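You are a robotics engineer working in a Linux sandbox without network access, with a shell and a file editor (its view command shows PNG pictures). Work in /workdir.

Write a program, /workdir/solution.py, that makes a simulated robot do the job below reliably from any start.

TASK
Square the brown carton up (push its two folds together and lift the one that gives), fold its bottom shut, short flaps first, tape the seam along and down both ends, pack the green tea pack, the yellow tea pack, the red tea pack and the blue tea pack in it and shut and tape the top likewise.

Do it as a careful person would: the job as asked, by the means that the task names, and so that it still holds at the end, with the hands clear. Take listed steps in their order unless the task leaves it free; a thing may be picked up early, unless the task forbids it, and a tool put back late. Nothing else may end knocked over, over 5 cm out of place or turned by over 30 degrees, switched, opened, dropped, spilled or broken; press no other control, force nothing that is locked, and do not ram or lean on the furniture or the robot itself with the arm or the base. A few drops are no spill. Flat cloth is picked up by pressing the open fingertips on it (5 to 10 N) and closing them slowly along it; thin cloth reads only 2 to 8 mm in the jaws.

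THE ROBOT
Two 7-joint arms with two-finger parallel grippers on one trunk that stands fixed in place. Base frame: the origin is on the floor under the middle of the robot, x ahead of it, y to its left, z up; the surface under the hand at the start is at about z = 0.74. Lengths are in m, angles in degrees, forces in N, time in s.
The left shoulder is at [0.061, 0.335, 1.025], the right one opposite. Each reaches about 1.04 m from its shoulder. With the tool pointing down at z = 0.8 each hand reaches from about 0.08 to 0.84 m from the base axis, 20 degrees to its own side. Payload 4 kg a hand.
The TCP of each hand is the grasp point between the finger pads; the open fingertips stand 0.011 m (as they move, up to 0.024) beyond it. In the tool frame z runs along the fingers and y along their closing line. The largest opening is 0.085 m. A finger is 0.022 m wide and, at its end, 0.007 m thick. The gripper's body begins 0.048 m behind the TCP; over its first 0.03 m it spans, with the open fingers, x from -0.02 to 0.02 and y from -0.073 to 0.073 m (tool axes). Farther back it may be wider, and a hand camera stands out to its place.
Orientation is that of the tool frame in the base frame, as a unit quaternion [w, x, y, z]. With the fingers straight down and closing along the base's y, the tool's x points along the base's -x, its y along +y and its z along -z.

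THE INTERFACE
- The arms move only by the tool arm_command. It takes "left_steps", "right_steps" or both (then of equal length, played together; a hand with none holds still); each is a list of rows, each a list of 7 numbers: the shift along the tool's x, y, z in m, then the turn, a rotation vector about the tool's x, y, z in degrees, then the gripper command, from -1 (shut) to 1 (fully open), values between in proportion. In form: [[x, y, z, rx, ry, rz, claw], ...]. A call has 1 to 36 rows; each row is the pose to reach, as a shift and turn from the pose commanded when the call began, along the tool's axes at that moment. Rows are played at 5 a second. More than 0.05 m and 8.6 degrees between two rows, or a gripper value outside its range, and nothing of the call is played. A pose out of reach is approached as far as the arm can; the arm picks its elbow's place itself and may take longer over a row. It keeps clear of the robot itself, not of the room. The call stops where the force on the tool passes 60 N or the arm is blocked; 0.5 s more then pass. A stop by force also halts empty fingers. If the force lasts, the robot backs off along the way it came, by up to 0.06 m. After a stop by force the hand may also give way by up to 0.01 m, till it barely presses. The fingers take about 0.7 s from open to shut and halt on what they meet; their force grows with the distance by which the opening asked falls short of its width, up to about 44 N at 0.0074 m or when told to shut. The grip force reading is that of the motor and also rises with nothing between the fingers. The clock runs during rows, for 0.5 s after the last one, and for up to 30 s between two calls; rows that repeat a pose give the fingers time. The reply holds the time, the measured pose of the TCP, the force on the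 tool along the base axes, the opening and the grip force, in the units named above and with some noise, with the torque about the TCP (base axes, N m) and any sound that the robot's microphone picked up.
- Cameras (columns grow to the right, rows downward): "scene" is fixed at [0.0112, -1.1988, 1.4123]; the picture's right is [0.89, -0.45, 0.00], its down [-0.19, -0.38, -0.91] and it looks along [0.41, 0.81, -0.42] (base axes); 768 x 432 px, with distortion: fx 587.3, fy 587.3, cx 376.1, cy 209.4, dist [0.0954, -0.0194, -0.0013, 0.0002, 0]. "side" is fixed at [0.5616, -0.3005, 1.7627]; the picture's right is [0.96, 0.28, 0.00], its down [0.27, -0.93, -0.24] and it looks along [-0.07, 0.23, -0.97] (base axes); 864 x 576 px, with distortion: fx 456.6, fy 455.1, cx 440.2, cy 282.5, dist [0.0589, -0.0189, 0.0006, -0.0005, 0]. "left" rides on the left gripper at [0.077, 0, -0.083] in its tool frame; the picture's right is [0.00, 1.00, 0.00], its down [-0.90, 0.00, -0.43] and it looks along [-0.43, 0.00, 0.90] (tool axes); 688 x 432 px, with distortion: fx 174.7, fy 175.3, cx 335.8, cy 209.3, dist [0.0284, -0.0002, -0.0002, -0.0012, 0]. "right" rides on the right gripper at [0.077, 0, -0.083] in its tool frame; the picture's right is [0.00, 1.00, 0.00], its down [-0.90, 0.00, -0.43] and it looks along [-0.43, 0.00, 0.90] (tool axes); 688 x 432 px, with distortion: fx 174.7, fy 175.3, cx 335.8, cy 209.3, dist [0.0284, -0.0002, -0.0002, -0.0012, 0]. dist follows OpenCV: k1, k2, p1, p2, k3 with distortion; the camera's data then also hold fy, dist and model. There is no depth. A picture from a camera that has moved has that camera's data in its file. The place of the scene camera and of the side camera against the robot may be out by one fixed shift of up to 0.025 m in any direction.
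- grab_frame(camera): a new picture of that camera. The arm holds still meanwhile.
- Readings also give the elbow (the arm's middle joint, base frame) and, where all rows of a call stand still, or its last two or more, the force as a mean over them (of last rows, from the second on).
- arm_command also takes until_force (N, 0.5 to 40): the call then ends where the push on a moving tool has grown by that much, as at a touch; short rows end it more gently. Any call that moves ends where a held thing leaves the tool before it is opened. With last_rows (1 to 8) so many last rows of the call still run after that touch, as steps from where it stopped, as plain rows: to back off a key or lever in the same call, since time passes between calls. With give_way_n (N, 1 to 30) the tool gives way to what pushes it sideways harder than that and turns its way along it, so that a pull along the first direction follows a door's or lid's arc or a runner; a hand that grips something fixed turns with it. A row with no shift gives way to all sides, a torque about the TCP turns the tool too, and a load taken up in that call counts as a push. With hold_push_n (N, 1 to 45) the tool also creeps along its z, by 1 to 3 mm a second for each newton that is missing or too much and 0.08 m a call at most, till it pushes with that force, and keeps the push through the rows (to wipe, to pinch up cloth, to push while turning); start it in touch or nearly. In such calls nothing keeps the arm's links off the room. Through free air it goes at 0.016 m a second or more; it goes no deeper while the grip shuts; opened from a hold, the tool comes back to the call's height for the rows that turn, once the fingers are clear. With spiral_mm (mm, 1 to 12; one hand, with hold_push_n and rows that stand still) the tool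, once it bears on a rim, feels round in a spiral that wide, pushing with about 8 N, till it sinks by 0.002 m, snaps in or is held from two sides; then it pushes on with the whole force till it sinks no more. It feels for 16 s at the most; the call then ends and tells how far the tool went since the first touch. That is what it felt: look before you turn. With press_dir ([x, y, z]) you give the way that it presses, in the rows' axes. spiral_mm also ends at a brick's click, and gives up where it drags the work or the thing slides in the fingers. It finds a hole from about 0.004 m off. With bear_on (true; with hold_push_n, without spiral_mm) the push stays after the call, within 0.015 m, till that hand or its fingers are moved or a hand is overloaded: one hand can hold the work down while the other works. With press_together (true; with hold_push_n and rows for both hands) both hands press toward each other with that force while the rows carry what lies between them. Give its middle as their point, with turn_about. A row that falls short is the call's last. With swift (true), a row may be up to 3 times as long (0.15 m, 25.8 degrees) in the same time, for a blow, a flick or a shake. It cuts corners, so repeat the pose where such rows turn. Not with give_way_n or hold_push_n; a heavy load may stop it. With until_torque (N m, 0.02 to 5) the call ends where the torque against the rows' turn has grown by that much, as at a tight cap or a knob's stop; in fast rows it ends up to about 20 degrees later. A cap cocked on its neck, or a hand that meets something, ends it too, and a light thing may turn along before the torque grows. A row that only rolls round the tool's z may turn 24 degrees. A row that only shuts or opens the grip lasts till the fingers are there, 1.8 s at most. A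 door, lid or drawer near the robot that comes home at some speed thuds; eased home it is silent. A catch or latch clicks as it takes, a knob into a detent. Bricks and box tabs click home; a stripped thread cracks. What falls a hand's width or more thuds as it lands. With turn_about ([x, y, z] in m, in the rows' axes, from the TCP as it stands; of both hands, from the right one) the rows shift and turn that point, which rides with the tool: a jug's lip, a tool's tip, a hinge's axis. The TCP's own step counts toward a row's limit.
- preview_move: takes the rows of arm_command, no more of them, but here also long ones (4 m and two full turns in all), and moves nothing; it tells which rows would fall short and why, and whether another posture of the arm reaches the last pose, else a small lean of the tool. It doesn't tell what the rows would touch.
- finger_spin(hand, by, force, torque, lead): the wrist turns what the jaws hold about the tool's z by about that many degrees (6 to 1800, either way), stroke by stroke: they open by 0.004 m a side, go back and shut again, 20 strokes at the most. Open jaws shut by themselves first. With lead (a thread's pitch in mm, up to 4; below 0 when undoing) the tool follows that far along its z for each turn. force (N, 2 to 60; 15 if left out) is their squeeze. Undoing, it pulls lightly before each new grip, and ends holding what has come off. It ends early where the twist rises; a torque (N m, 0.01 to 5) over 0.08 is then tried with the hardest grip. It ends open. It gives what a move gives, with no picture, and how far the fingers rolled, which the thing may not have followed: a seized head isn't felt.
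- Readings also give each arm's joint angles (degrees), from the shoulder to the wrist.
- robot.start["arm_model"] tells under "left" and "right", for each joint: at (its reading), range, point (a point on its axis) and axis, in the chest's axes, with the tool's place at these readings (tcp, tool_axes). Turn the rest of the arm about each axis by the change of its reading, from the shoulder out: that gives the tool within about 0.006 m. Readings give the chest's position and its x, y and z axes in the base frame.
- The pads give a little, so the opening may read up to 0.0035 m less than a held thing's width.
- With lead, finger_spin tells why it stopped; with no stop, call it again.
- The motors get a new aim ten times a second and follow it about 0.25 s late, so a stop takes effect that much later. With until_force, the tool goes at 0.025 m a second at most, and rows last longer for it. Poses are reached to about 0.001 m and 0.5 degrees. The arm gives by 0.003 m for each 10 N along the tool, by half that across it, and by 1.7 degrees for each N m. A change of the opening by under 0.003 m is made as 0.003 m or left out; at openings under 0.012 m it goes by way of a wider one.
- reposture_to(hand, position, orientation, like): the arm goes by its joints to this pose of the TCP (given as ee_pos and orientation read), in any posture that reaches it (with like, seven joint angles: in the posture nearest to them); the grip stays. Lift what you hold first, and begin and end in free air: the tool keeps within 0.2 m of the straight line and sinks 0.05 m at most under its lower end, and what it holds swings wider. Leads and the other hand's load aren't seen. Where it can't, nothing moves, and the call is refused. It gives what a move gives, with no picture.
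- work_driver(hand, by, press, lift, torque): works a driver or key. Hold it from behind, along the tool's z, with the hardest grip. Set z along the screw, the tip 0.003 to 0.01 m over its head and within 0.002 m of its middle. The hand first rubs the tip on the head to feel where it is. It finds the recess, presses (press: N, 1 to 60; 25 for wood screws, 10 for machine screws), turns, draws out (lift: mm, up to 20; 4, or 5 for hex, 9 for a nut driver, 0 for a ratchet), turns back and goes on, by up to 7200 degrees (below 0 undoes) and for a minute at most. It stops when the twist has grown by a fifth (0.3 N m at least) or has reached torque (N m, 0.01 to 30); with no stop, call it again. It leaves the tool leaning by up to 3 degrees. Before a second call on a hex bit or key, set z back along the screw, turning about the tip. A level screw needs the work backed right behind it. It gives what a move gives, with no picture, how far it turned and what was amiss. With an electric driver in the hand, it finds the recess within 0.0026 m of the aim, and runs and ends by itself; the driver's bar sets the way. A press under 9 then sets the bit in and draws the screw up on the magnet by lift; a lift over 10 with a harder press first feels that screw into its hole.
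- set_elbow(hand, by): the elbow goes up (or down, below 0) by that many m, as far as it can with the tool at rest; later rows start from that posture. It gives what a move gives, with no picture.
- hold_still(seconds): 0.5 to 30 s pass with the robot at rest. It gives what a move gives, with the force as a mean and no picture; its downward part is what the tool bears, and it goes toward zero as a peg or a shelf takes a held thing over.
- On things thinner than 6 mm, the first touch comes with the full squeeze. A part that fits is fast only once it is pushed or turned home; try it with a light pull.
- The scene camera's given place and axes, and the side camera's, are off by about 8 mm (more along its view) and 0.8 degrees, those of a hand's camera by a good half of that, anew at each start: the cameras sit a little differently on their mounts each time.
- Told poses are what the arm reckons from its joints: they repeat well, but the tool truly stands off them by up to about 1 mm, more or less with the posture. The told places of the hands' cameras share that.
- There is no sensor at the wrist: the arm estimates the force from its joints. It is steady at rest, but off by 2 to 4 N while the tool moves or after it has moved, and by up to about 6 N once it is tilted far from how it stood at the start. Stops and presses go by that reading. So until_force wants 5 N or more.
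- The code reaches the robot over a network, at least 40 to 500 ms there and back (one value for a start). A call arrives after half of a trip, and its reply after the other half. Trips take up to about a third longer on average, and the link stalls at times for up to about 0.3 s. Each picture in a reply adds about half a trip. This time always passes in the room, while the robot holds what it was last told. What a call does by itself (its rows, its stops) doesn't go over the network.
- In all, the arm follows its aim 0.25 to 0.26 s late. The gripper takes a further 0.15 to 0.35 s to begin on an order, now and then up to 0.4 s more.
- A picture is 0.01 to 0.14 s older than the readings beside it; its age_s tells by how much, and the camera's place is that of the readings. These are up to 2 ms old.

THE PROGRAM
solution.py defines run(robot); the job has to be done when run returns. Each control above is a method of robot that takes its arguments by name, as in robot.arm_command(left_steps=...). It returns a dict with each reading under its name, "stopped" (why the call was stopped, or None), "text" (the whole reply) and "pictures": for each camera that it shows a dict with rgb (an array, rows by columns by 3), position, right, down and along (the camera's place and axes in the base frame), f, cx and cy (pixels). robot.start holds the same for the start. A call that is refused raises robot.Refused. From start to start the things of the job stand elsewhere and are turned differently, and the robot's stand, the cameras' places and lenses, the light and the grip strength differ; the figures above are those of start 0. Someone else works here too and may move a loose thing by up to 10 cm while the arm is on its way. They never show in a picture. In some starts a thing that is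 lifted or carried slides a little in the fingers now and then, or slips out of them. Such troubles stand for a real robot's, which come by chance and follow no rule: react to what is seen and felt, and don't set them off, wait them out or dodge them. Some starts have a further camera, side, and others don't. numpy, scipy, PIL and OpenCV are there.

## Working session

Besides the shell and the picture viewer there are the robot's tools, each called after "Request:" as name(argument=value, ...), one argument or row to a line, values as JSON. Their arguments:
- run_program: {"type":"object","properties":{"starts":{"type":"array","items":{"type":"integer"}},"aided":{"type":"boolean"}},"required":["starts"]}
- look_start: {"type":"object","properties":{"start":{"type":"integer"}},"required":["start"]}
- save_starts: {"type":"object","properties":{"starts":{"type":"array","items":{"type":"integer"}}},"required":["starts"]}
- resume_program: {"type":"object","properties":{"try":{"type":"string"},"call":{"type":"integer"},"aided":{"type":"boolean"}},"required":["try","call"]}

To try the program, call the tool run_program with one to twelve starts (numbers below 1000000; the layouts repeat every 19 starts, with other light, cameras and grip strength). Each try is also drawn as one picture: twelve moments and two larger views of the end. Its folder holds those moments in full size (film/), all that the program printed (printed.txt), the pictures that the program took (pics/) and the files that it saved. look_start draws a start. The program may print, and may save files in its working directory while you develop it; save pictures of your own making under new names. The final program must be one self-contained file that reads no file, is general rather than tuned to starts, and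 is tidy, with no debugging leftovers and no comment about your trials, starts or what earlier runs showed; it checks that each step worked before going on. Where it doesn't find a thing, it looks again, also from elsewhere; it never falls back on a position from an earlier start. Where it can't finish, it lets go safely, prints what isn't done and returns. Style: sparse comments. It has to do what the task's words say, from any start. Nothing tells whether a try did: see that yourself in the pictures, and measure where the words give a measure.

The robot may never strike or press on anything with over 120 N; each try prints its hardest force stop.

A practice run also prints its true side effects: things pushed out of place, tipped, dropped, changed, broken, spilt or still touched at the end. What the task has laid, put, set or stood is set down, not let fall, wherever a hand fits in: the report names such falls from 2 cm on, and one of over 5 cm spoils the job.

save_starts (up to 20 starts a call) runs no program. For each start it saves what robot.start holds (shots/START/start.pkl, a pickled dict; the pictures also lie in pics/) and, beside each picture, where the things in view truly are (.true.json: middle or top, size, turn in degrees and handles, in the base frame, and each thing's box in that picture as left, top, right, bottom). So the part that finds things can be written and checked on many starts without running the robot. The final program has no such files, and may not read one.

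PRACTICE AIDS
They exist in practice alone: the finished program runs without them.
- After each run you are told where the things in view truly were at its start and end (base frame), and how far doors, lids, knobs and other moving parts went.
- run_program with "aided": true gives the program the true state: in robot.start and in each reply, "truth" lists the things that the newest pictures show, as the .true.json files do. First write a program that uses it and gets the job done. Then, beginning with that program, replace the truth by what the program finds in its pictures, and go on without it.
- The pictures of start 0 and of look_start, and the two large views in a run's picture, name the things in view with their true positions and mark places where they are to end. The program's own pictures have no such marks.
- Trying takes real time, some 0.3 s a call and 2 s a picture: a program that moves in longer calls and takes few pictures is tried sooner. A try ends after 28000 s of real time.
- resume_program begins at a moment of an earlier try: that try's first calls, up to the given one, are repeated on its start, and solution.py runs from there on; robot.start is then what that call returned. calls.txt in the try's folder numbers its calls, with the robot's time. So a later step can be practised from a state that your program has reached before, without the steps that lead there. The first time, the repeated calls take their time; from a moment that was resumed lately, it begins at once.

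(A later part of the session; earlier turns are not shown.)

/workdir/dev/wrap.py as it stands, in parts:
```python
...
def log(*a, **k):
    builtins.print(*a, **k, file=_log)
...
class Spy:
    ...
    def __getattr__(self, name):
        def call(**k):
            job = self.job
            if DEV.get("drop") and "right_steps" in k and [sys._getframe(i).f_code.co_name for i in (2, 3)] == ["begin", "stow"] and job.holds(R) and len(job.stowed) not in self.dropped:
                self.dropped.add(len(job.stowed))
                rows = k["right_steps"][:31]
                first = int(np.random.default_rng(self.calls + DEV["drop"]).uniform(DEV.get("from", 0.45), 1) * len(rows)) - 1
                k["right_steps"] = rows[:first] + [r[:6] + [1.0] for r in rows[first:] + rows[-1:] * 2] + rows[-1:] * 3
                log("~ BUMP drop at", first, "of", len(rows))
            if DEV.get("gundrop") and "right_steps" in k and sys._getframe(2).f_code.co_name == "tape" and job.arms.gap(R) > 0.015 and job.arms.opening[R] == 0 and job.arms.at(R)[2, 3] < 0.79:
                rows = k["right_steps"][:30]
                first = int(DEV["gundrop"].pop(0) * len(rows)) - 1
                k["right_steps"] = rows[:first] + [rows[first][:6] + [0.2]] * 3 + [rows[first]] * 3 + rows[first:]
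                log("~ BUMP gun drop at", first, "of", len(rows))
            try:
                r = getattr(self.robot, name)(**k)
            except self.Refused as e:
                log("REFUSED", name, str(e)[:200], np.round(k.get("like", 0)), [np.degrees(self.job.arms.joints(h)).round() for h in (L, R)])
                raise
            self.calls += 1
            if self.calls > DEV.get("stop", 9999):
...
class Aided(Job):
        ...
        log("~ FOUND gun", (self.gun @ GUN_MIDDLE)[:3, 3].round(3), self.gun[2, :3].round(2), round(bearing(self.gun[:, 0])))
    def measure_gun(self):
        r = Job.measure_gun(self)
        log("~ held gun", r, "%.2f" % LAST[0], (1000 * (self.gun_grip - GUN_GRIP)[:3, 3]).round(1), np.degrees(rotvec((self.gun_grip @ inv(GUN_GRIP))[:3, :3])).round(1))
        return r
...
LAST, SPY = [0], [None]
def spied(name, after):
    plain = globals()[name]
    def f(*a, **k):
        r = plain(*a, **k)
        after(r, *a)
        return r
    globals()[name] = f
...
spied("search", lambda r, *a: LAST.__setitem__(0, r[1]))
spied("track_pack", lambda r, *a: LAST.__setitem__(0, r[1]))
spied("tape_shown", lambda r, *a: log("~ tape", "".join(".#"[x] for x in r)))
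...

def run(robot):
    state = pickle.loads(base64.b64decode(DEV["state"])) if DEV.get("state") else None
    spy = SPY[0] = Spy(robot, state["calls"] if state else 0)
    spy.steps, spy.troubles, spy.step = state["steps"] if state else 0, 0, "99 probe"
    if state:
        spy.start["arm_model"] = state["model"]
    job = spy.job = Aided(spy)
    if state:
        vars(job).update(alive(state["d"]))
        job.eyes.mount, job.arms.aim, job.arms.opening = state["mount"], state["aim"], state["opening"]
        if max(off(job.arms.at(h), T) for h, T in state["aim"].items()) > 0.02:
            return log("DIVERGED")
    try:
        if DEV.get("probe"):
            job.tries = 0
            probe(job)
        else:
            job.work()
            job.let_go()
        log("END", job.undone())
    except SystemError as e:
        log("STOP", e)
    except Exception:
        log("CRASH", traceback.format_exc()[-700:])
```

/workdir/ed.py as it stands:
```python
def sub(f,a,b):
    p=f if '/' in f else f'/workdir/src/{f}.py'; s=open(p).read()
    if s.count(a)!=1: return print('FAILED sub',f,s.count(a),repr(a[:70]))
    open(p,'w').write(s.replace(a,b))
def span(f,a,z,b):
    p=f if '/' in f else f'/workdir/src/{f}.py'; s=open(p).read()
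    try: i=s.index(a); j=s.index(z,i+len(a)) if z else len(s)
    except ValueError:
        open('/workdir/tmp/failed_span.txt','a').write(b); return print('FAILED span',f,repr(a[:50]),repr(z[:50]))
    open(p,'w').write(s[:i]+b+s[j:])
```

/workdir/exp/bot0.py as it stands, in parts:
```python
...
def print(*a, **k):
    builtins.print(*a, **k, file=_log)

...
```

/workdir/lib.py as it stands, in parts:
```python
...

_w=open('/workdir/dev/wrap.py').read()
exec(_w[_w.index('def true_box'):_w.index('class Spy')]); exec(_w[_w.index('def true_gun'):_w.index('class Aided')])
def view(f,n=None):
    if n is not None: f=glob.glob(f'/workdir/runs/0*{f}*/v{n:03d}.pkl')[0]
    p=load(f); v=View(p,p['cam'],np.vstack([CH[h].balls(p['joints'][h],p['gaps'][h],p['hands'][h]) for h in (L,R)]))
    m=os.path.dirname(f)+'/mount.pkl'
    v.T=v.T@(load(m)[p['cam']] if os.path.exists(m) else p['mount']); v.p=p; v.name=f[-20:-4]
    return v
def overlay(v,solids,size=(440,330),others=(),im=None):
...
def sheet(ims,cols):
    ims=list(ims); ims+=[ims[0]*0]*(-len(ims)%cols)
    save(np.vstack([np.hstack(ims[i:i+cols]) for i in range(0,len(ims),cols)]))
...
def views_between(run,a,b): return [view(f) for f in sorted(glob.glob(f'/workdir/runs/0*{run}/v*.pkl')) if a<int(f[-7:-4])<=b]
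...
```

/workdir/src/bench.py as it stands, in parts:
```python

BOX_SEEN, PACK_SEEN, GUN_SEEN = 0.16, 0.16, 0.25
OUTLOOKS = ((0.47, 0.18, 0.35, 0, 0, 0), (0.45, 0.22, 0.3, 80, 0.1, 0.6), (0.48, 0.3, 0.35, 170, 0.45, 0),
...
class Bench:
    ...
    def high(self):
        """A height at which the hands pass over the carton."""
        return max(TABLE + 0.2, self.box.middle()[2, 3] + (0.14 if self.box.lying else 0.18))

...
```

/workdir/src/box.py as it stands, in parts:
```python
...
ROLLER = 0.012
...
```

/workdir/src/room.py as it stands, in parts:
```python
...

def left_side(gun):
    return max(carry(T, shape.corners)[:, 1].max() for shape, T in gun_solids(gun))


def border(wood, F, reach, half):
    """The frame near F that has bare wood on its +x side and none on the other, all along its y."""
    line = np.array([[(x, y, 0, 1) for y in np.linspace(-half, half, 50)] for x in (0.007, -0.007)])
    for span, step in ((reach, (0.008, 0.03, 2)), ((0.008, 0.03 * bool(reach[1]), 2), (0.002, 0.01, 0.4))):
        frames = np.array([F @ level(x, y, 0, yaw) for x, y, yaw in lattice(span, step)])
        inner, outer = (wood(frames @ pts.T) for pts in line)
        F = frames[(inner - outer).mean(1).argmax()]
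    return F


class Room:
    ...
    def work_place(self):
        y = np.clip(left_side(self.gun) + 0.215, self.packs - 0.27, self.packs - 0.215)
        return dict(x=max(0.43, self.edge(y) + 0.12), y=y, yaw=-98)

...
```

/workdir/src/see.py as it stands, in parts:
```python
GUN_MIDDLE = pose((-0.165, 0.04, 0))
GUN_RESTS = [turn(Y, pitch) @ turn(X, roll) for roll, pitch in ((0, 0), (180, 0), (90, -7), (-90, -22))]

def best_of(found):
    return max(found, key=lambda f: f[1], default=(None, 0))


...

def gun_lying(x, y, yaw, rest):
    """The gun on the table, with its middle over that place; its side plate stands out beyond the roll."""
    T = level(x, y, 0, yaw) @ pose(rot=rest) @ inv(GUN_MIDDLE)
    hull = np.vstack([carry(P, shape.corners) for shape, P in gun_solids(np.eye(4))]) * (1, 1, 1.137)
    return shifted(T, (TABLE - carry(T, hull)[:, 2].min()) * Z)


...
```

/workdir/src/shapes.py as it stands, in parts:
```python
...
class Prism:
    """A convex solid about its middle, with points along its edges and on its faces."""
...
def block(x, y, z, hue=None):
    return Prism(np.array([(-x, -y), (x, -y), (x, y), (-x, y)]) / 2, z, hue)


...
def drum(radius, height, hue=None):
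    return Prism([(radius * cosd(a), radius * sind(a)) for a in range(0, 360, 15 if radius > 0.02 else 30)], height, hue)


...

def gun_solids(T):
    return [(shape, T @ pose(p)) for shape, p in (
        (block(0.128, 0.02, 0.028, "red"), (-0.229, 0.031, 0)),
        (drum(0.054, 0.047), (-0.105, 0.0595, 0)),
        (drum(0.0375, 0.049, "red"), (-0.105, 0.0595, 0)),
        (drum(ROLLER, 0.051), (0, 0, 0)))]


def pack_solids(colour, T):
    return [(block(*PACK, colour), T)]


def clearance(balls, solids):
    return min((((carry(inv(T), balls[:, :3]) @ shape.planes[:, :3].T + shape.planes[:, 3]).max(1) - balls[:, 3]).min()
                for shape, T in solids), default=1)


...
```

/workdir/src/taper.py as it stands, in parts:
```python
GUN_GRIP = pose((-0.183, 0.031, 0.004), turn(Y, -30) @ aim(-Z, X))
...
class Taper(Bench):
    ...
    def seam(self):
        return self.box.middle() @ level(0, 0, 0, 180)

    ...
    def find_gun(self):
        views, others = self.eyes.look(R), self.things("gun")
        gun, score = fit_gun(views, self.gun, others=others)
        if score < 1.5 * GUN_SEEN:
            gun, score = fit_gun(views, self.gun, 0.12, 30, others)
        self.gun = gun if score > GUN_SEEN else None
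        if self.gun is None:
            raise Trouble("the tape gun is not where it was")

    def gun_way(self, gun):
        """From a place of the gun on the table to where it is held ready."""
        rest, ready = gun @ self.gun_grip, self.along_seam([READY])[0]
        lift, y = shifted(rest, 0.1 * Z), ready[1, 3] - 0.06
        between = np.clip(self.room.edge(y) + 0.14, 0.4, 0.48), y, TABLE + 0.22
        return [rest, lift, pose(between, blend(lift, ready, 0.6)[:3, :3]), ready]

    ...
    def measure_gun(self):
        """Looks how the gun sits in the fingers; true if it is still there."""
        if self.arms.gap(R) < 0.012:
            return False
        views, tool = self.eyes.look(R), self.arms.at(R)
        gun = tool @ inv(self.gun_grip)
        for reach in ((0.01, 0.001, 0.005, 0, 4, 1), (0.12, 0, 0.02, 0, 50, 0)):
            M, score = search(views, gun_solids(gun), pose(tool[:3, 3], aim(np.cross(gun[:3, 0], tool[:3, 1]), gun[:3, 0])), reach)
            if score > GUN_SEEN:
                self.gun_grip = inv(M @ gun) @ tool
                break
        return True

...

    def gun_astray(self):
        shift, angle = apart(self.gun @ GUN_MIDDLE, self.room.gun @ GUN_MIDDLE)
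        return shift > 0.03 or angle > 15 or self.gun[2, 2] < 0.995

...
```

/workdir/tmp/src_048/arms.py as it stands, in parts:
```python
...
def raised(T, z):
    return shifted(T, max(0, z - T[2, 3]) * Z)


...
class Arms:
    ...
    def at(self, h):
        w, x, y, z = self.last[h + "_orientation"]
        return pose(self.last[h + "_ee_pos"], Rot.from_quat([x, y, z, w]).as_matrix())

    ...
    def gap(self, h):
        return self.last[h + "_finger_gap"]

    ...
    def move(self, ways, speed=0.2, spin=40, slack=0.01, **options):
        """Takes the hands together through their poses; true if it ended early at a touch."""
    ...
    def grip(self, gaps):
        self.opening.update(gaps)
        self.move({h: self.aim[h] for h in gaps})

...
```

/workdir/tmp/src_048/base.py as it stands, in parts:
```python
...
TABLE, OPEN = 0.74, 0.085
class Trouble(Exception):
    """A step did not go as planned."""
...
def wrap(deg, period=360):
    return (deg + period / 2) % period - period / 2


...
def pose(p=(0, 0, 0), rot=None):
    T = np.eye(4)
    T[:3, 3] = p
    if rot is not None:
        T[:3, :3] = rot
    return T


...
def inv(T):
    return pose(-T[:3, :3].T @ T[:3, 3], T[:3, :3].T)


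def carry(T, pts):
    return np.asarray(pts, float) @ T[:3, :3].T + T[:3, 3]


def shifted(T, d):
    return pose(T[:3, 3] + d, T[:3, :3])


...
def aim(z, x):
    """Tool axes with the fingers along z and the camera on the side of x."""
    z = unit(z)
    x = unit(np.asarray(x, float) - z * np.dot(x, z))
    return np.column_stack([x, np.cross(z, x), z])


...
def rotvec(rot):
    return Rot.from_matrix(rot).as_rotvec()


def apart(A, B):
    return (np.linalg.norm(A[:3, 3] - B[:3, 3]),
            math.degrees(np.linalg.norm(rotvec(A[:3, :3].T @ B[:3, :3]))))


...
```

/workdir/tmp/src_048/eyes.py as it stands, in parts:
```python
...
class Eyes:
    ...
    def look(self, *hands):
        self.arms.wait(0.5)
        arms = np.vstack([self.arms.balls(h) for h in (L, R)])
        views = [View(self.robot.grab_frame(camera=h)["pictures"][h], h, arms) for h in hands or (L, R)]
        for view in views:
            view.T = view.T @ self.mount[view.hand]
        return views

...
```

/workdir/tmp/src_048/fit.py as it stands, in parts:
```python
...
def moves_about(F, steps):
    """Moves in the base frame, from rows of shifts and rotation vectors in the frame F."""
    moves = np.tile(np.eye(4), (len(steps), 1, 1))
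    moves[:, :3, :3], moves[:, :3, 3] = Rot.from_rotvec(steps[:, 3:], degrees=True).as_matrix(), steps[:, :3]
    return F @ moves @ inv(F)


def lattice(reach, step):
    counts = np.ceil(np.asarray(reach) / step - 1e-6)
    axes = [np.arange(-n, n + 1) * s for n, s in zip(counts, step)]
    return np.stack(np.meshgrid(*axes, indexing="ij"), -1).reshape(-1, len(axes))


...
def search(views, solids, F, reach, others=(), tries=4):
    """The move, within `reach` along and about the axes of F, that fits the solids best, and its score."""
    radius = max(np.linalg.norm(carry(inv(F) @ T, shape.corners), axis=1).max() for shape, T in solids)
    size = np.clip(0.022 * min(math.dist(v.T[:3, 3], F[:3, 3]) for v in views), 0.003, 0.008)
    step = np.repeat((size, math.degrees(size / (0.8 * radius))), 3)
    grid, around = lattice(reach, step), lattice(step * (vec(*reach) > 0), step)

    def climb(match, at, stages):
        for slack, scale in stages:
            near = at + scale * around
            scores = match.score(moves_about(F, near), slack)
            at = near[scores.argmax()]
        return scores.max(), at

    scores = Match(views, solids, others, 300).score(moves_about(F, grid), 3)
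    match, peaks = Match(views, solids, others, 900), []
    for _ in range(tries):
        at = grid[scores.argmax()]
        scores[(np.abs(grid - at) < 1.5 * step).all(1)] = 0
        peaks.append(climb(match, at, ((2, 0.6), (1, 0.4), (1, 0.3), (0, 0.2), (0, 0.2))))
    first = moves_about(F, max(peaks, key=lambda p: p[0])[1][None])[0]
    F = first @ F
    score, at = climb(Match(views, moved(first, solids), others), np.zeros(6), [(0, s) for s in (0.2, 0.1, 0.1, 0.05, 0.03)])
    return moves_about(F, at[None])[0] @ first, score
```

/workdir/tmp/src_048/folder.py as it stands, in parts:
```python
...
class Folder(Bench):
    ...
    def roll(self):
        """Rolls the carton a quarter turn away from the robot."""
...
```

```bash
cd /workdir; cat > /tmp/e.py <<'E'
from ed import *
span('shapes','def gun_solids(T):','def pack_solids','''GUN_PARTS = (
    (block(0.112, 0.02, 0.028, "red"), (-0.237, 0.031, 0)),
    (drum(0.054, 0.047), (-0.105, 0.0595, 0)),
    (drum(0.0375, 0.049, "red"), (-0.105, 0.0595, 0)),
    (drum(ROLLER, 0.051), (0, 0, 0)),
    (Prism([(-0.181, 0.014), (-0.027, -0.001), (0.002, 0.005), (-0.075, 0.076), (-0.181, 0.072)], 0.003, None), -0.0275 * Z))


def gun_solids(T):
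    return [(shape, T @ pose(p)) for shape, p in GUN_PARTS]


''')
sub('see','((0, 0), (180, 0), (90, -7), (-90, -22))]','((0, 0), (177, -3), (90, -7), (-90, -22), (-90, -33))]')
sub('see','''"""The gun on the table, with its middle over that place; its side plate stands out beyond the roll."""''','''"""The gun on the table, with its middle over that place."""''')
sub('see','''    hull = np.vstack([carry(P, shape.corners) for shape, P in gun_solids(np.eye(4))]) * (1, 1, 1.137)
    return shifted(T, (TABLE - carry(T, hull)[:, 2].min()) * Z)''','''    return shifted(T, (TABLE - corners(gun_solids(T))[:, 2].min()) * Z)''')
sub('shapes','def clearance(balls, solids):','''def corners(solids):
    return np.vstack([carry(T, shape.corners) for shape, T in solids])


def clearance(balls, solids):''')
span('room','def left_side(gun):','def border(','')
sub('room','left_side(self.gun) + 0.215','corners(gun_solids(self.gun))[:, 1].max() + 0.215')
sub('fit','radius = max(np.linalg.norm(carry(inv(F) @ T, shape.corners), axis=1).max() for shape, T in solids)','radius = np.linalg.norm(corners(solids) - F[:3, 3], axis=1).max()')
sub('bench','BOX_SEEN, PACK_SEEN, GUN_SEEN = 0.16, 0.16, 0.25','BOX_SEEN, PACK_SEEN, GUN_SEEN = 0.16, 0.16, 0.23')
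span('taper','    def measure_gun(self):','    def gun_astray','''    def holds_gun(self):
        return self.arms.gap(R) > 0.012

    def measure_gun(self):
        """Looks how the gun sits in the fingers; true if that is plain to see."""
        views, tool = self.eyes.look(R), self.arms.at(R)
        gun = tool @ inv(self.gun_grip)
        pads = pose(tool[:3, 3], aim(np.cross(gun[:3, 0], tool[:3, 1]), gun[:3, 0]))
        M, score = search(views, gun_solids(gun), pads, (0.01, 0.001, 0.005, 0, 4, 1))
        if score < 1.6 * GUN_SEEN:
            M, score = best_of([(M, score), search(views, gun_solids(gun), pads, (0.12, 0, 0.02, 0, 50, 0))])
        if score > GUN_SEEN:
            self.gun_grip = inv(M @ gun) @ tool
        return score > GUN_SEEN

    def check_gun(self):
        plain = self.measure_gun()
        shift, angle = apart(self.gun_grip, GUN_GRIP)
        if not self.holds_gun():
            raise Trouble("the tape gun slipped out of the fingers")
        if not plain or shift > 0.016 or angle > 13:
            raise Trouble("the tape gun slid in the fingers")

    def lay_gun(self):
        """Puts the gun back where it lay at first."""
        arms, self.gun = self.arms, self.room.gun
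        if self.holds_gun():
            self.measure_gun()
            way = self.gun_way(self.gun)[:0:-1]
            gun = arms.aim[R] @ inv(self.gun_grip)
            if (inv(self.seam()) @ gun)[1, 3] > -0.12:
                clear = shifted(arms.aim[R], max(0, self.high() - 0.06 - gun[2, 3]) * Z)
                way = [clear, raised(way[0], clear[2, 3]), *way]
            arms.move({R: way}, slack=0.05)
        self.release_gun()

    def release_gun(self):
        arms = self.arms
        plain = self.holds_gun() and self.measure_gun()
        rest = self.gun @ self.gun_grip
        if plain:
            arms.move({R: [shifted(rest, 0.07 * Z), shifted(rest, 0.01 * Z)]})
        if self.holds_gun():
            arms.move({R: shifted(rest, -0.003 * Z)}, until_force=7)
        if not plain or not self.holds_gun():
            self.gun = None
        arms.grip({R: 0.06})
        arms.move({R: arms.aim[R] @ pose(-0.08 * Z)}, slack=0.05)

''')
sub('taper','''            if self.arms.gap(R) < 0.012:
                raise''','''            if not self.holds_gun():
                raise''')
sub('taper','if score < 1.5 * GUN_SEEN:','if score < 1.6 * GUN_SEEN:')
sub('job','def run(robot):\n','@np.errstate(divide="ignore", invalid="ignore")\ndef run(robot):\n')
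sub('dev/wrap.py','def run(robot):\n','@np.errstate(divide="ignore", invalid="ignore")\ndef run(robot):\n')
sub('dev/wrap.py','[rows[first][:6] + [0.2]] * 3 + [rows[first]] * 3 + rows[first:]','[rows[first][:6] + [0.6]] * 7 + [rows[first]] * 3 + rows[first:]')
sub('dev/wrap.py','rows = k["right_steps"][:30]','rows = k["right_steps"][:26]')
E
PYTHONPATH=. python3 /tmp/e.py; cat > tmp/t.py <<'E'
from lib import *
for run in ['46_start9','53_start37','53_start19','46_start14','46_start16']:
    d=glob.glob(f'/workdir/runs/0*{run}')[0]; call=0; out=[]
    for l in open(d+'/log.txt'):
        if l[:1].isdigit(): call=int(l.split()[0])
        if l.startswith(('~ held gun True')):
            v=views_between(run,call,call+2)[-1:]
            if not v: continue
            tool=v[0].p['hands'][R]; T=tool@inv(GUN_GRIP); F=pose(tool[:3, 3], aim(np.cross(T[:3, 0], tool[:3, 1]), T[:3, 0]))
            a=search(v,gun_solids(T),F,(0.01, 0.001, 0.005, 0, 4, 1))
            if a[1]<0.4:
                b=search(v,gun_solids(T),F,(0.12, 0, 0.02, 0, 50, 0))
                print(run,call,*['%.2f %s %s'%(s,(1000*(inv(M@T)@tool-GUN_GRIP)[:3,3]).round(),np.degrees(rotvec((inv(M@T)@tool@inv(GUN_GRIP))[:3,:3])).round()) for M,s in (a,b)])
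                out.append(overlay(v[0],gun_solids(best_of([a,b])[0]@T),(330,250)))
    if out: globals().setdefault('ims',[]).extend(out[:3])
sheet(ims,4)
E
./py tmp/t.py
```

```text
46_start9 341 0.25 [-7.  0. 11.] [ 0. -6.  1.] 0.15 [-25.  -0.  13.] [  0. -11.  -0.]
46_start9 344 0.24 [-7. -0. 11.] [ 0. -6.  1.] 0.19 [-14.   0.  25.] [ 0. -5.  0.]
46_start9 351 0.24 [-7.  0.  8.] [ 0. -6. -0.] 0.28 [-13.   0.  27.] [ 0. -2.  0.]
46_start9 365 0.22 [-8.  0. 11.] [ 0. -6. -0.] 0.25 [-12.   0.  26.] [-0. -2.  0.]
46_start9 374 0.12 [ 2. -4. 12.] [ 0. -6.  1.] 0.26 [-13.   0.  25.] [  0. -10.  -0.]
46_start9 378 0.09 [5. 1. 8.] [ 0. -2.  2.] 0.15 [-5.  0. 14.] [ -0. -22.   0.]
53_start37 343 0.23 [-2. -2. 11.] [ 0. -5.  1.] 0.28 [-8. -0. 27.] [ 0. -2.  0.]
53_start37 348 0.20 [-5.  1. 12.] [-0. -5. -1.] 0.27 [-8.  0. 27.] [ 0. -2. -0.]
53_start37 352 0.25 [-4. -1. 12.] [ 0. -5.  1.] 0.24 [-8.  0. 27.] [-0. -2.  0.]
53_start19 140 0.22 [-10.   2.   8.] [-0. -7.  0.] 0.31 [-7.  0.  2.] [  0. -13.  -0.]
53_start19 420 0.38 [-4. -0.  2.] [-0. -6.  2.] 0.33 [-4.  0.  0.] [-0. -8. -0.]
53_start19 427 0.35 [-6. -2. -0.] [-0. -7.  2.] 0.37 [-7.  0. -1.] [ 0. -7.  0.]
53_start19 441 0.34 [-6.  1.  2.] [-0. -7.  1.] 0.28 [-6.  0. -0.] [-0. -8. -0.]
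53_start19 453 0.28 [-2.  3. 12.] [-0. -3. -0.] 0.32 [-8.  0.  0.] [  0. -12.  -0.]
46_start14 129 0.39 [ 2.  0. -2.] [0. 2. 1.] 0.21 [0. 0. 2.] [0. 4. 0.]
46_start14 138 0.25 [ 3. -1. -8.] [ 0. -2.  2.] 0.18 [ 2.  0. -7.] [-0. -1. -0.]
46_start14 203 0.28 [ 1.  3. -7.] [ 0.  5. -1.] 0.24 [1. 0. 4.] [ 0. 13. -0.]
46_start14 206 0.30 [ 2.  0. -7.] [0. 6. 2.] 0.23 [1. 0. 5.] [ 0. 13.  0.]
46_start14 270 0.18 [-12.   3.   0.] [-0. -2. -1.] 0.23 [2. 0. 5.] [-0. 15. -0.]
46_start14 273 0.27 [ 4.  0. -8.] [0. 6. 2.] 0.21 [3. 0. 6.] [-0. 15.  0.]
46_start14 337 0.21 [-12.   0.   3.] [-0.  0.  1.] 0.23 [2. 0. 8.] [-0. 16. -0.]
46_start14 340 0.15 [ 8.  0. -7.] [-0. -3.  2.] 0.22 [2. 0. 8.] [-0. 16.  0.]
46_start14 408 0.20 [-11.   1.   5.] [0. 1. 2.] 0.18 [-13.  -0.   4.] [-0. -1. -0.]
46_start14 411 0.23 [ 5. -0. -9.] [-0.  4.  3.] 0.21 [ 2. -0.  7.] [-0. 15. -0.]
46_start16 117 0.37 [-6.  3.  3.] [-0. -5.  0.] 0.25 [-6.  0.  5.] [-0. -5.  0.]
46_start16 143 0.20 [-0. -1.  8.] [-0. -2.  1.] 0.29 [-9.  0.  2.] [  0. -14.   0.]
46_start16 366 0.40 [-2.  2.  2.] [-0. -6.  0.] 0.29 [-4.  0.  4.] [-0. -7.  0.]
46_start16 369 0.36 [-4.  2.  4.] [ 0. -6.  1.] 0.27 [-5.  0.  5.] [-0. -7. -0.]
46_start16 376 0.36 [-6.  2.  2.] [-0. -6.  0.] 0.27 [-7.  0.  3.] [ 0. -6. -0.]
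46_start16 399 0.31 [-14.   2.   3.] [-0. -7.  1.] 0.27 [-15.   0.   4.] [ 0. -7. -0.]
46_start16 402 0.27 [-10.   2.   8.] [ 0. -6. -0.] 0.30 [-14.   0.   1.] [ -0. -11.   0.]/workdir/src/fit.py:23: RuntimeWarning: divide by zero encountered in divide
  u, v = q[:, 0] / q[:, 2], q[:, 1] / q[:, 2]
/workdir/src/fit.py:33: RuntimeWarning: divide by zero encountered in divide
  found.append(pick(view.hue(hue), q[:, 0] / q[:, 2], q[:, 1] / q[:, 2]))
```

View /workdir/tmp/a.png

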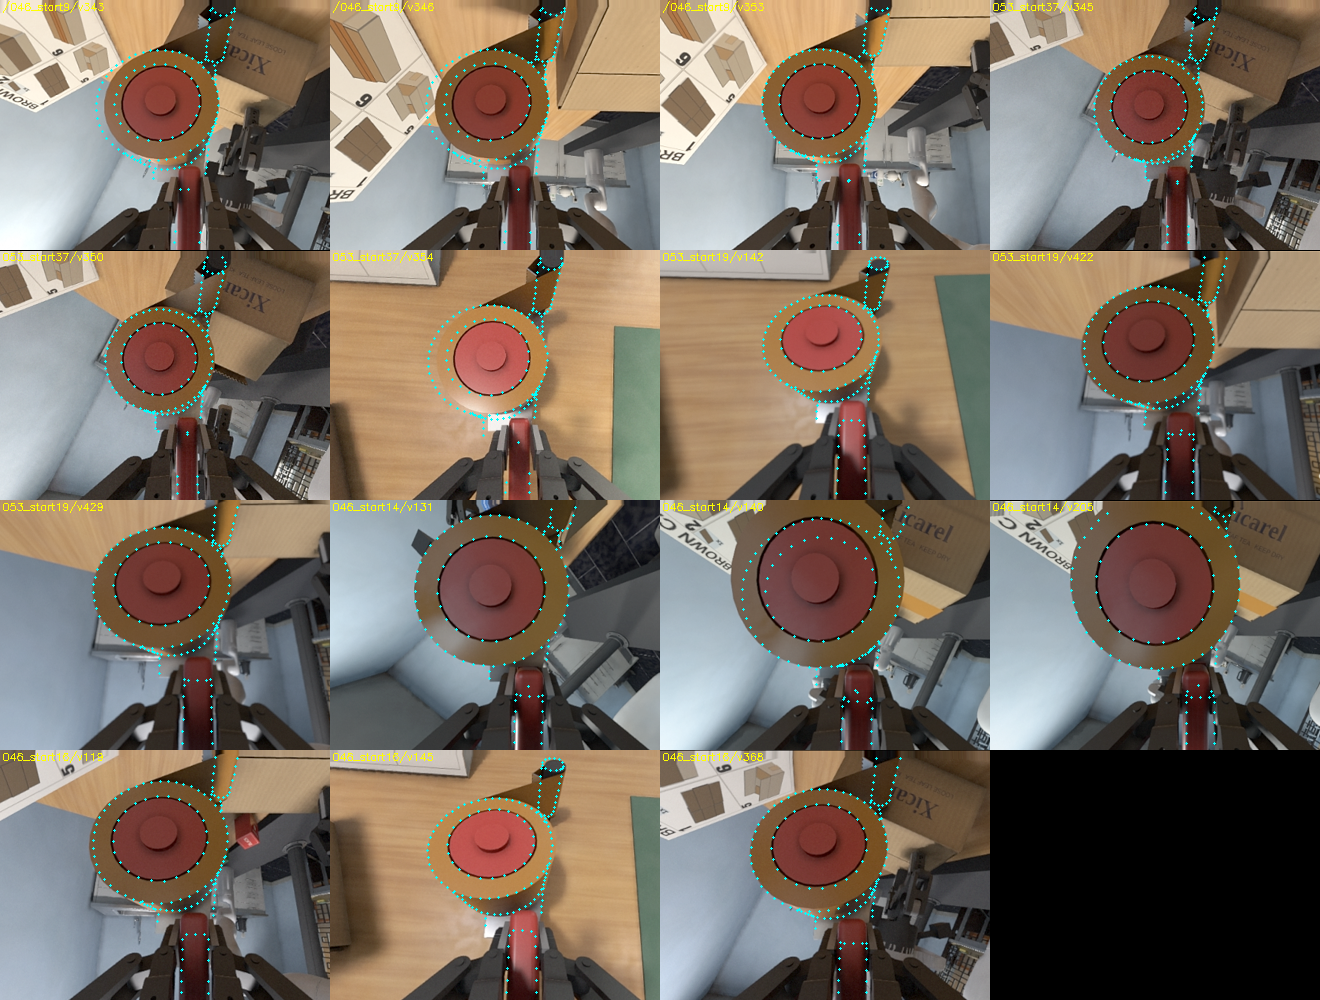

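```bash
cd /workdir; cat > tmp/t.py <<'E'
from lib import *
import time
np.seterr(all='ignore')
ims=[]
for run,n in [('46_start9',343),('46_start9',376),('53_start37',345),('53_start37',354),('53_start19',142),('46_start14',140),('46_start14',339),('46_start16',145)]:
    v=[view(run,n)]
    tool=v[0].p['hands'][R]; T=tool@inv(GUN_GRIP); F=pose(tool[:3, 3], aim(np.cross(T[:3, 0], tool[:3, 1]), T[:3, 0]))
    res=[]; t=time.time()
    for st in lattice((0.03,0,0.03,0,20,0),(0.03,1,0.03,1,20,1)):
        G=moves_about(F,st[None])[0]@T
        for reach in ((0.015,0,0.015,0,10,0),(0.004,0.001,0.004,1,3,1)):
            M,s=search(v,gun_solids(G),F,reach); G=M@G
        res.append((G,s))
    res.sort(key=lambda r:-r[1])
    print(run,n,'%.0fs'%(time.time()-t),*['%.2f %s %s'%(s,(1000*(inv(G)@tool-GUN_GRIP)[:3,3]).round(),np.degrees(rotvec((inv(G)@tool@inv(GUN_GRIP))[:3,:3])).round()) for G,s in res[:3]], v[0].p['gaps'][R])
    ims.append(overlay(v[0],gun_solids(res[0][0]),(330,300)))
sheet(ims,4)
E
./py tmp/t.py
```

```text
46_start9 343 3s 0.49 [-10.   1.  25.] [ 0. -2.  1.] 0.49 [-10.   1.  25.] [ 1. -2.  1.] 0.48 [-10.   1.  25.] [ 0. -2.  1.] 0.022
46_start9 376 2s 0.46 [-10.   2.  31.] [-3. -7.  0.] 0.46 [-10.   2.  31.] [-3. -7.  0.] 0.46 [-10.   2.  32.] [-3. -6.  0.] 0.022
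53_start37 345 2s 0.49 [-6.  0. 29.] [0. 1. 1.] 0.46 [-6.  0. 30.] [-0.  1.  1.] 0.46 [-5.  0. 32.] [-1.  2.  1.] 0.022
53_start37 354 2s 0.49 [-6.  1. 28.] [-0.  0.  1.] 0.48 [-6.  1. 28.] [-0.  0.  1.] 0.48 [-6.  1. 29.] [-0.  0.  1.] 0.022
53_start19 142 3s 0.53 [-6.  3. -4.] [ -0. -15.  -0.] 0.53 [-6.  3. -3.] [ -0. -15.  -0.] 0.53 [-6.  3. -3.] [ -0. -15.  -0.] 0.022
46_start14 140 3s 0.45 [-1.  0. -3.] [0. 8. 2.] 0.40 [-1.  1. -4.] [0. 8. 1.] 0.31 [-2.  2.  7.] [-1. 14.  0.] 0.022
46_start14 339 2s 0.45 [2. 1. 0.] [-0. 13.  1.] 0.44 [2. 1. 0.] [-0. 13.  1.] 0.32 [2. 2. 8.] [-3. 16. -0.] 0.022
46_start16 145 2s 0.51 [-7.  3. -4.] [ -0. -15.  -0.] 0.51 [-7.  3. -4.] [ -0. -15.  -0.] 0.51 [-7.  3. -3.] [ -0. -15.  -0.] 0.022
```

View /workdir/tmp/a.png

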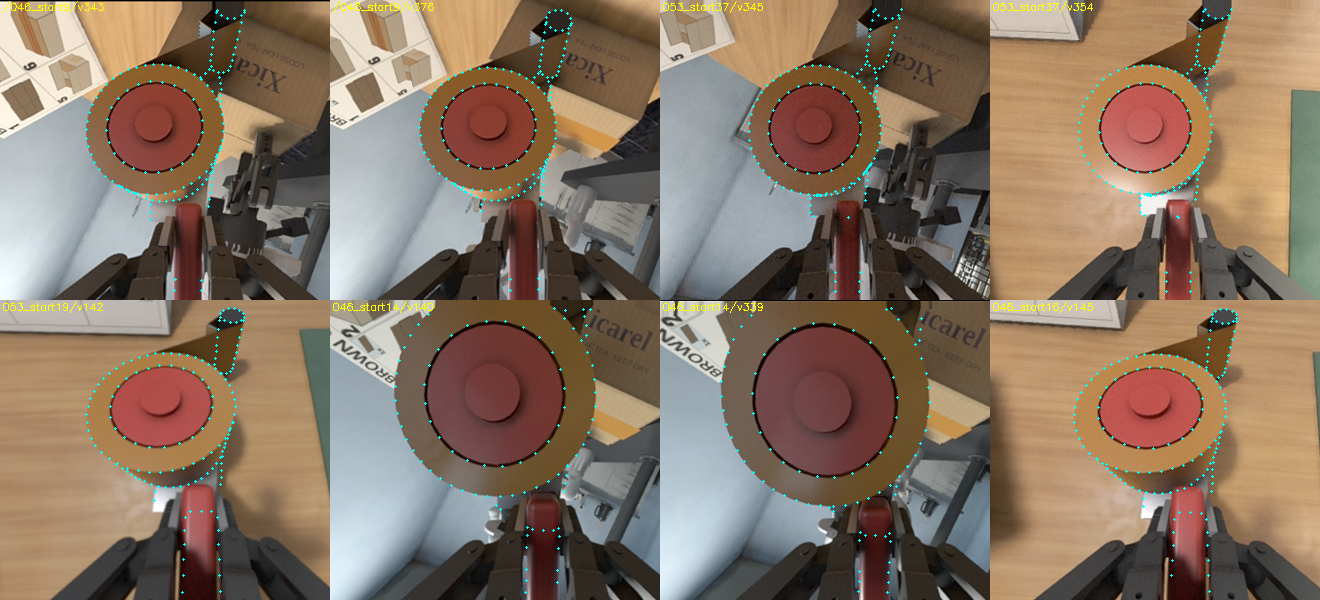

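```bash
cd /workdir; cat > /tmp/e.py <<'E'
from ed import *
sub('see','def gun_lying(','''def fit_held_gun(views, gun, tool):
    """The gun near that pose, or farther off if it has slid and turned between the pads."""
    def fitted(T, reach=(0.01, 0.001, 0.005, 0, 4, 1)):
        M, score = search(views, gun_solids(T), pads, reach)
        return M @ T, score

    pads = pose(tool[:3, 3], aim(np.cross(gun[:3, 0], tool[:3, 1]), gun[:3, 0]))
    found = [fitted(gun)]
    if found[0][1] < 0.4:
        starts = moves_about(pads, lattice((0.06, 0, 0.03, 0, 40, 0), np.repeat((0.03, 20), 3))) @ gun
        found += [fitted(fitted(T, (0.015, 0, 0.015, 0, 10, 0))[0]) for T in starts]
    return best_of(found)


def gun_lying(''')
span('taper','        gun = tool @ inv(self.gun_grip)\n        pads','        return score > GUN_SEEN','''        gun, score = fit_held_gun(views, tool @ inv(self.gun_grip), tool)
        if score > GUN_SEEN:
            self.gun_grip = inv(gun) @ tool
''')
sub('dev/wrap.py','spied("track_pack",','spied("fit_held_gun", lambda r, *a: LAST.__setitem__(0, r[1]))\nspied("track_pack",')
E
PYTHONPATH=. python3 /tmp/e.py; cat > tmp/t.py <<'E'
from lib import *
import time
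np.seterr(all='ignore')
for run,n in [('46_start9',343),('46_start9',376),('53_start37',345),('53_start37',354),('53_start19',142),('46_start14',140),('46_start14',339),('46_start16',145),('56_start37',107),('56_start37',117)]:
    v=[view(run,n)]; t=time.time()
    tool=v[0].p['hands'][R]; G,s=fit_held_gun(v,tool@inv(GUN_GRIP),tool)
    print(run,n,'%.0fs'%(time.time()-t),'%.2f %s %s'%(s,(1000*(inv(G)@tool-GUN_GRIP)[:3,3]).round(),np.degrees(rotvec((inv(G)@tool@inv(GUN_GRIP))[:3,:3])).round()))
E
./py tmp/t.py; ./mk run=53_start37 call=88 "gundrop=[0.7,0.45,0.95]" "until=box.taped"
```

```text
46_start9 343 4s 0.48 [-10.   2.  25.] [ 0. -2.  1.]
46_start9 376 4s 0.39 [-10.   1.  28.] [ 0. -8. -0.]
53_start37 345 4s 0.49 [-5.  0. 30.] [-0.  1.  1.]
53_start37 354 4s 0.48 [-6.  1. 28.] [-0.  0.  1.]
53_start19 142 4s 0.52 [-6.  3. -4.] [  0. -15.  -0.]
46_start14 140 4s 0.46 [-1.  0. -2.] [0. 9. 2.]
46_start14 339 4s 0.46 [1. 3. 1.] [-0. 13. -0.]
46_start16 145 4s 0.50 [-6.  3. -4.] [  0. -16.  -0.]
56_start37 107 4s 0.17 [-35.  -2.  41.] [ 1. 49.  2.]
56_start37 117 4s 0.13 [-56.  -1. -22.] [  1. -28.  -2.]
resume runs/053_start37 call 88
```

Request:
resume_program(
  try="053_start37",
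  call=88,
  aided=true,
)

```text
start 37: the program ran to its end; ended at 588 s after 168 calls; force stops 0; side effects: tape gun on the floor; picture: runs/057_start37/film.png
truly, at the start (base frame, m): brown carton middle [0.495, -0.165, 0.742], turned -99.0 degrees; tea pack middle [0.347, 0.006, 0.78], turned -178.0 degrees; brown carton inside top [0.451, -0.158, 0.813], turned -99.0 degrees; tea pack middle [0.53, 0.144, 0.78], turned -96.0 degrees; tea pack middle [0.633, 0.176, 0.78], turned -82.0 degrees; tea pack middle [0.605, 0.039, 0.78], turned 132.0 degrees; brown carton back wall middle [0.473, -0.303, 0.751], turned to 178.0 degrees (shut 90.0, open 0.0); brown carton back top flap middle [0.558, -0.317, 0.751], turned to 0.0 degrees (shut 90.0, open 0.0); brown carton left wall middle [0.499, -0.135, 0.748], turned to 2.0 degrees (shut 90.0, open 0.0); brown carton back bottom flap middle [0.388, -0.29, 0.751], turned to 0.0 degrees (shut 90.0, open 0.0); brown carton right wall middle [0.468, -0.333, 0.744], turned to 2.0 degrees (shut 90.0, open 0.0); brown carton front top flap middle [0.58, -0.179, 0.742], turned to 0.0 degrees (shut 90.0, open 0.0); brown carton left top flap middle [0.581, -0.148, 0.748], turned to 0.0 degrees (shut 90.0, open 0.0); brown carton front bottom flap middle [0.409, -0.152, 0.742], turned to 0.0 degrees (shut 90.0, open 0.0); brown carton right top flap middle [0.55, -0.346, 0.744], turned to -0.0 degrees (shut 90.0, open 0.0); brown carton left bottom flap middle [0.418, -0.123, 0.748], turned to 0.0 degrees (shut 90.0, open 0.0)
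truly, at the end (base frame, m): brown carton middle [0.41, -0.135, 0.861], turned -155.0 degrees; tea pack middle [0.347, 0.006, 0.78], turned -178.0 degrees; brown carton inside top [0.44, -0.2, 0.906], turned -155.0 degrees; tea pack middle [0.53, 0.144, 0.78], turned -96.0 degrees; tea pack middle [0.633, 0.176, 0.78], turned -82.0 degrees; tea pack middle [0.605, 0.039, 0.78], turned 132.0 degrees; brown carton front bottom flap middle [0.421, -0.16, 0.934], turned to 51.4 degrees (shut 90.0, open 0.0); brown carton left bottom flap middle [0.5, -0.172, 0.91], turned to 86.9 degrees (shut 90.0, open 0.0); brown carton left wall middle [0.532, -0.157, 0.861], turned to 89.8 degrees (shut 90.0, open 0.0); brown carton back bottom flap middle [0.459, -0.24, 0.934], turned to 51.4 degrees (shut 90.0, open 0.0); brown carton right bottom flap middle [0.38, -0.228, 0.91], turned to 86.9 degrees (shut 90.0, open 0.0); brown carton back wall middle [0.47, -0.265, 0.861], turned to 90.2 degrees (shut 90.0, open 0.0); brown carton front top flap middle [0.41, -0.135, 0.775], turned to 0.4 degrees (shut 90.0, open 0.0); brown carton left top flap middle [0.532, -0.157, 0.779], turned to -0.0 degrees (shut 90.0, open 0.0); brown carton right wall middle [0.348, -0.244, 0.861], turned to 89.8 degrees (shut 90.0, open 0.0); brown carton back top flap middle [0.47, -0.265, 0.775], turned to 1.2 degrees (shut 90.0, open 0.0)
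truly, parts that move: brown carton back wall turns from 90 (shut) to 0 (open) degrees: 178 at the start, 90.2 to 178 on the way, 90.2 at the end; brown carton back top flap turns from 90 (shut) to 0 (open) degrees: 0 at the start, 0 to 1.8 on the way, 1.2 at the end; brown carton left wall turns from 90 (shut) to 0 (open) degrees: 2 at the start, 2 to 89.8 on the way, 89.8 at the end; brown carton back bottom flap turns from 90 (shut) to 0 (open) degrees: 0 at the start, 0 to 90.3 on the way, 51.4 at the end; brown carton right wall turns from 90 (shut) to 0 (open) degrees: 2 at the start, 2 to 89.8 on the way, 89.8 at the end; brown carton front top flap turns from 90 (shut) to 0 (open) degrees: 0 at the start, -0.3 to 0.9 on the way, 0.4 at the end; brown carton left top flap turns from 90 (shut) to 0 (open) degrees: 0 at the start, 0 to 0 on the way, -0 at the end; brown carton front bottom flap turns from 90 (shut) to 0 (open) degrees: 0 at the start, 0 to 90.3 on the way, 51.4 at the end
tape: the tape gun slipped out of the fingers
seek_gun: the tape gun is not to be seen
seek_gun: the tape gun is not to be seen
seek_gun: the tape gun is not to be seen
seek_gun: the tape gun is not to be seen
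seek_gun: the tape gun is not to be seen
```

```bash
cd /workdir; ./nt 57_start37
```

```text
;tape @88 cpu 0;gun 0.47 err 1.8mm 0.1;BUMP gun drop at 10 of 16;held gun False 0.05 [0. 0. 0.] [0. 0. 0.];!! tape the tape gun slipped out of the fingers
seek_gun @115 cpu 7;sweep gun 0.13;sweep gun 0.17;!! seek_gun the tape gun is not to be seen
seek_gun @145 cpu 35;sweep gun 0.12;sweep gun 0.15;!! seek_gun the tape gun is not to be seen
seek_gun @172 cpu 60;sweep gun 0.13;sweep gun 0.20;!! seek_gun the tape gun is not to be seen
seek_gun @199 cpu 84;sweep gun 0.13;sweep gun 0.18;!! seek_gun the tape gun is not to be seen
seek_gun @226 cpu 109;sweep gun 0.14;sweep gun 0.17;!! seek_gun the tape gun is not to be seen;END ['taping its bottom', 'packing the green tea pack', 'packing the yellow tea pack', 'packing the red tea pa;
```

```bash
cd /workdir; ./mk run=53_start37 call=88 "gundrop=[0.45,0.95,0.55]" "until=box.taped" troubles=5
```

```text
resume runs/053_start37 call 88
```

Request:
resume_program(
  try="053_start37",
  call=88,
  aided=true,
)

```text
start 37: the program ran to its end; ended at 569 s after 162 calls; force stops 0; side effects: none; picture: runs/058_start37/film.png
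truly, at the start (base frame, m): brown carton middle [0.495, -0.165, 0.742], turned -99.0 degrees; tea pack middle [0.347, 0.006, 0.78], turned -178.0 degrees; brown carton inside top [0.451, -0.158, 0.813], turned -99.0 degrees; tea pack middle [0.53, 0.144, 0.78], turned -96.0 degrees; tea pack middle [0.633, 0.176, 0.78], turned -82.0 degrees; tea pack middle [0.605, 0.039, 0.78], turned 132.0 degrees; brown carton back wall middle [0.473, -0.303, 0.751], turned to 178.0 degrees (shut 90.0, open 0.0); brown carton back top flap middle [0.558, -0.317, 0.751], turned to 0.0 degrees (shut 90.0, open 0.0); brown carton left wall middle [0.499, -0.135, 0.748], turned to 2.0 degrees (shut 90.0, open 0.0); brown carton back bottom flap middle [0.388, -0.29, 0.751], turned to 0.0 degrees (shut 90.0, open 0.0); brown carton right wall middle [0.468, -0.333, 0.744], turned to 2.0 degrees (shut 90.0, open 0.0); brown carton front top flap middle [0.58, -0.179, 0.742], turned to 0.0 degrees (shut 90.0, open 0.0); brown carton left top flap middle [0.581, -0.148, 0.748], turned to 0.0 degrees (shut 90.0, open 0.0); brown carton front bottom flap middle [0.409, -0.152, 0.742], turned to 0.0 degrees (shut 90.0, open 0.0); brown carton right top flap middle [0.55, -0.346, 0.744], turned to -0.0 degrees (shut 90.0, open 0.0); brown carton left bottom flap middle [0.418, -0.123, 0.748], turned to 0.0 degrees (shut 90.0, open 0.0)
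truly, at the end (base frame, m): brown carton middle [0.408, -0.135, 0.861], turned -153.0 degrees; tea pack middle [0.347, 0.006, 0.78], turned -178.0 degrees; brown carton inside top [0.44, -0.199, 0.906], turned -153.0 degrees; tea pack middle [0.53, 0.144, 0.78], turned -96.0 degrees; tea pack middle [0.633, 0.176, 0.78], turned -82.0 degrees; tea pack middle [0.605, 0.039, 0.78], turned 132.0 degrees; brown carton left bottom flap middle [0.498, -0.169, 0.91], turned to 87.4 degrees (shut 90.0, open 0.0); brown carton left wall middle [0.53, -0.154, 0.861], turned to 89.2 degrees (shut 90.0, open 0.0); carton leaflet middle [0.864, -0.14, 0.873], turned -85.0 degrees; brown carton back bottom flap middle [0.458, -0.239, 0.934], turned to 51.7 degrees (shut 90.0, open 0.0); red tape gun middle [0.623, -0.257, 0.789], turned -149.0 degrees; brown carton front bottom flap middle [0.42, -0.16, 0.934], turned to 51.7 degrees (shut 90.0, open 0.0); brown carton left top flap middle [0.53, -0.154, 0.779], turned to 0.0 degrees (shut 90.0, open 0.0); brown carton back wall middle [0.471, -0.264, 0.861], turned to 90.8 degrees (shut 90.0, open 0.0); brown carton right bottom flap middle [0.38, -0.229, 0.91], turned to 87.4 degrees (shut 90.0, open 0.0); brown carton back top flap middle [0.47, -0.263, 0.775], turned to 1.2 degrees (shut 90.0, open 0.0)
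truly, parts that move: brown carton back wall turns from 90 (shut) to 0 (open) degrees: 178 at the start, 90.1 to 178 on the way, 90.8 at the end; brown carton back top flap turns from 90 (shut) to 0 (open) degrees: 0 at the start, 0 to 2.8 on the way, 1.2 at the end; brown carton left wall turns from 90 (shut) to 0 (open) degrees: 2 at the start, 2 to 89.9 on the way, 89.2 at the end; brown carton back bottom flap turns from 90 (shut) to 0 (open) degrees: 0 at the start, 0 to 90.3 on the way, 51.7 at the end; brown carton right wall turns from 90 (shut) to 0 (open) degrees: 2 at the start, 2 to 89.9 on the way, 89.2 at the end; brown carton front top flap turns from 90 (shut) to 0 (open) degrees: 0 at the start, -1.1 to 0.9 on the way, 0.3 at the end; brown carton left top flap turns from 90 (shut) to 0 (open) degrees: 0 at the start, 0 to 0 on the way, 0 at the end; brown carton front bottom flap turns from 90 (shut) to 0 (open) degrees: 0 at the start, 0 to 90.3 on the way, 51.7 at the end
tape: the tape gun slipped out of the fingers
tape: the tape gun slipped out of the fingers
right_gun: a pose was out of reach
right_gun: a pose was out of reach
right_gun: a pose was out of reach
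```

```bash
cd /workdir; ./nt 58_start37
```

```text
;tape @88 cpu 1;gun 0.48 err 1.9mm 0.0;BUMP gun drop at 6 of 16;held gun False 0.06 [0. 0. 0.] [0. 0. 0.];!! tape the tape gun slipped out of the fingers
seek_gun @115 cpu 8;BUMP ('gun', 0.453, -0.479, 0.769, 11);sweep gun 0.45;FOUND gun [ 0.432 -0.492  0.769] [0. 0. 1.] 11
right_gun @130 cpu 23;gun 0.43 err 1.1mm 0.5;held gun True 0.45 [-0.9  0.4 -3.9] [0.  0.4 0.7]
seek_gun @147 cpu 24;sweep gun 0.50;FOUND gun [ 0.612 -0.561  0.769] [0. 0. 1.] 27
right_gun @159 cpu 39;gun 0.47 err 2.0mm 0.0;held gun True 0.46 [-0.1  0.7 -2.4] [-0.   0.6  0.3]
seek_gun @176 cpu 40;sweep gun 0.52;FOUND gun [ 0.582 -0.522  0.769] [0. 0. 1.] 7
tape @188 cpu 57;gun 0.48 err 1.4mm 0.8;BUMP gun drop at 14 of 16;held gun False 0.06 [0. 0. 0.] [0. 0. 0.];!! tape the tape gun slipped out of the fingers
seek_gun @215 cpu 64;BUMP ('gun', 0.623, -0.257, 0.789, -149);sweep gun 0.34;FOUND gun [ 0.645 -0.244  0.789] [ 0.37 -0.93  0.  ] -148
right_gun @227 cpu 76;easiest right 10 of 15 cost 7.8 least 3.0;!! right_gun a pose was out of reach
right_gun @235 cpu 81;easiest right 10 of 15 cost 7.8 least 3.0;!! right_gun a pose was out of reach
right_gun @241 cpu 86;easiest right 10 of 15 cost 7.8 least 3.0;!! right_gun a pose was out of reach;END ['taping its bottom', 'packing the green tea pack', 'packing the yellow tea pack', 'packing the red tea pa;
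```

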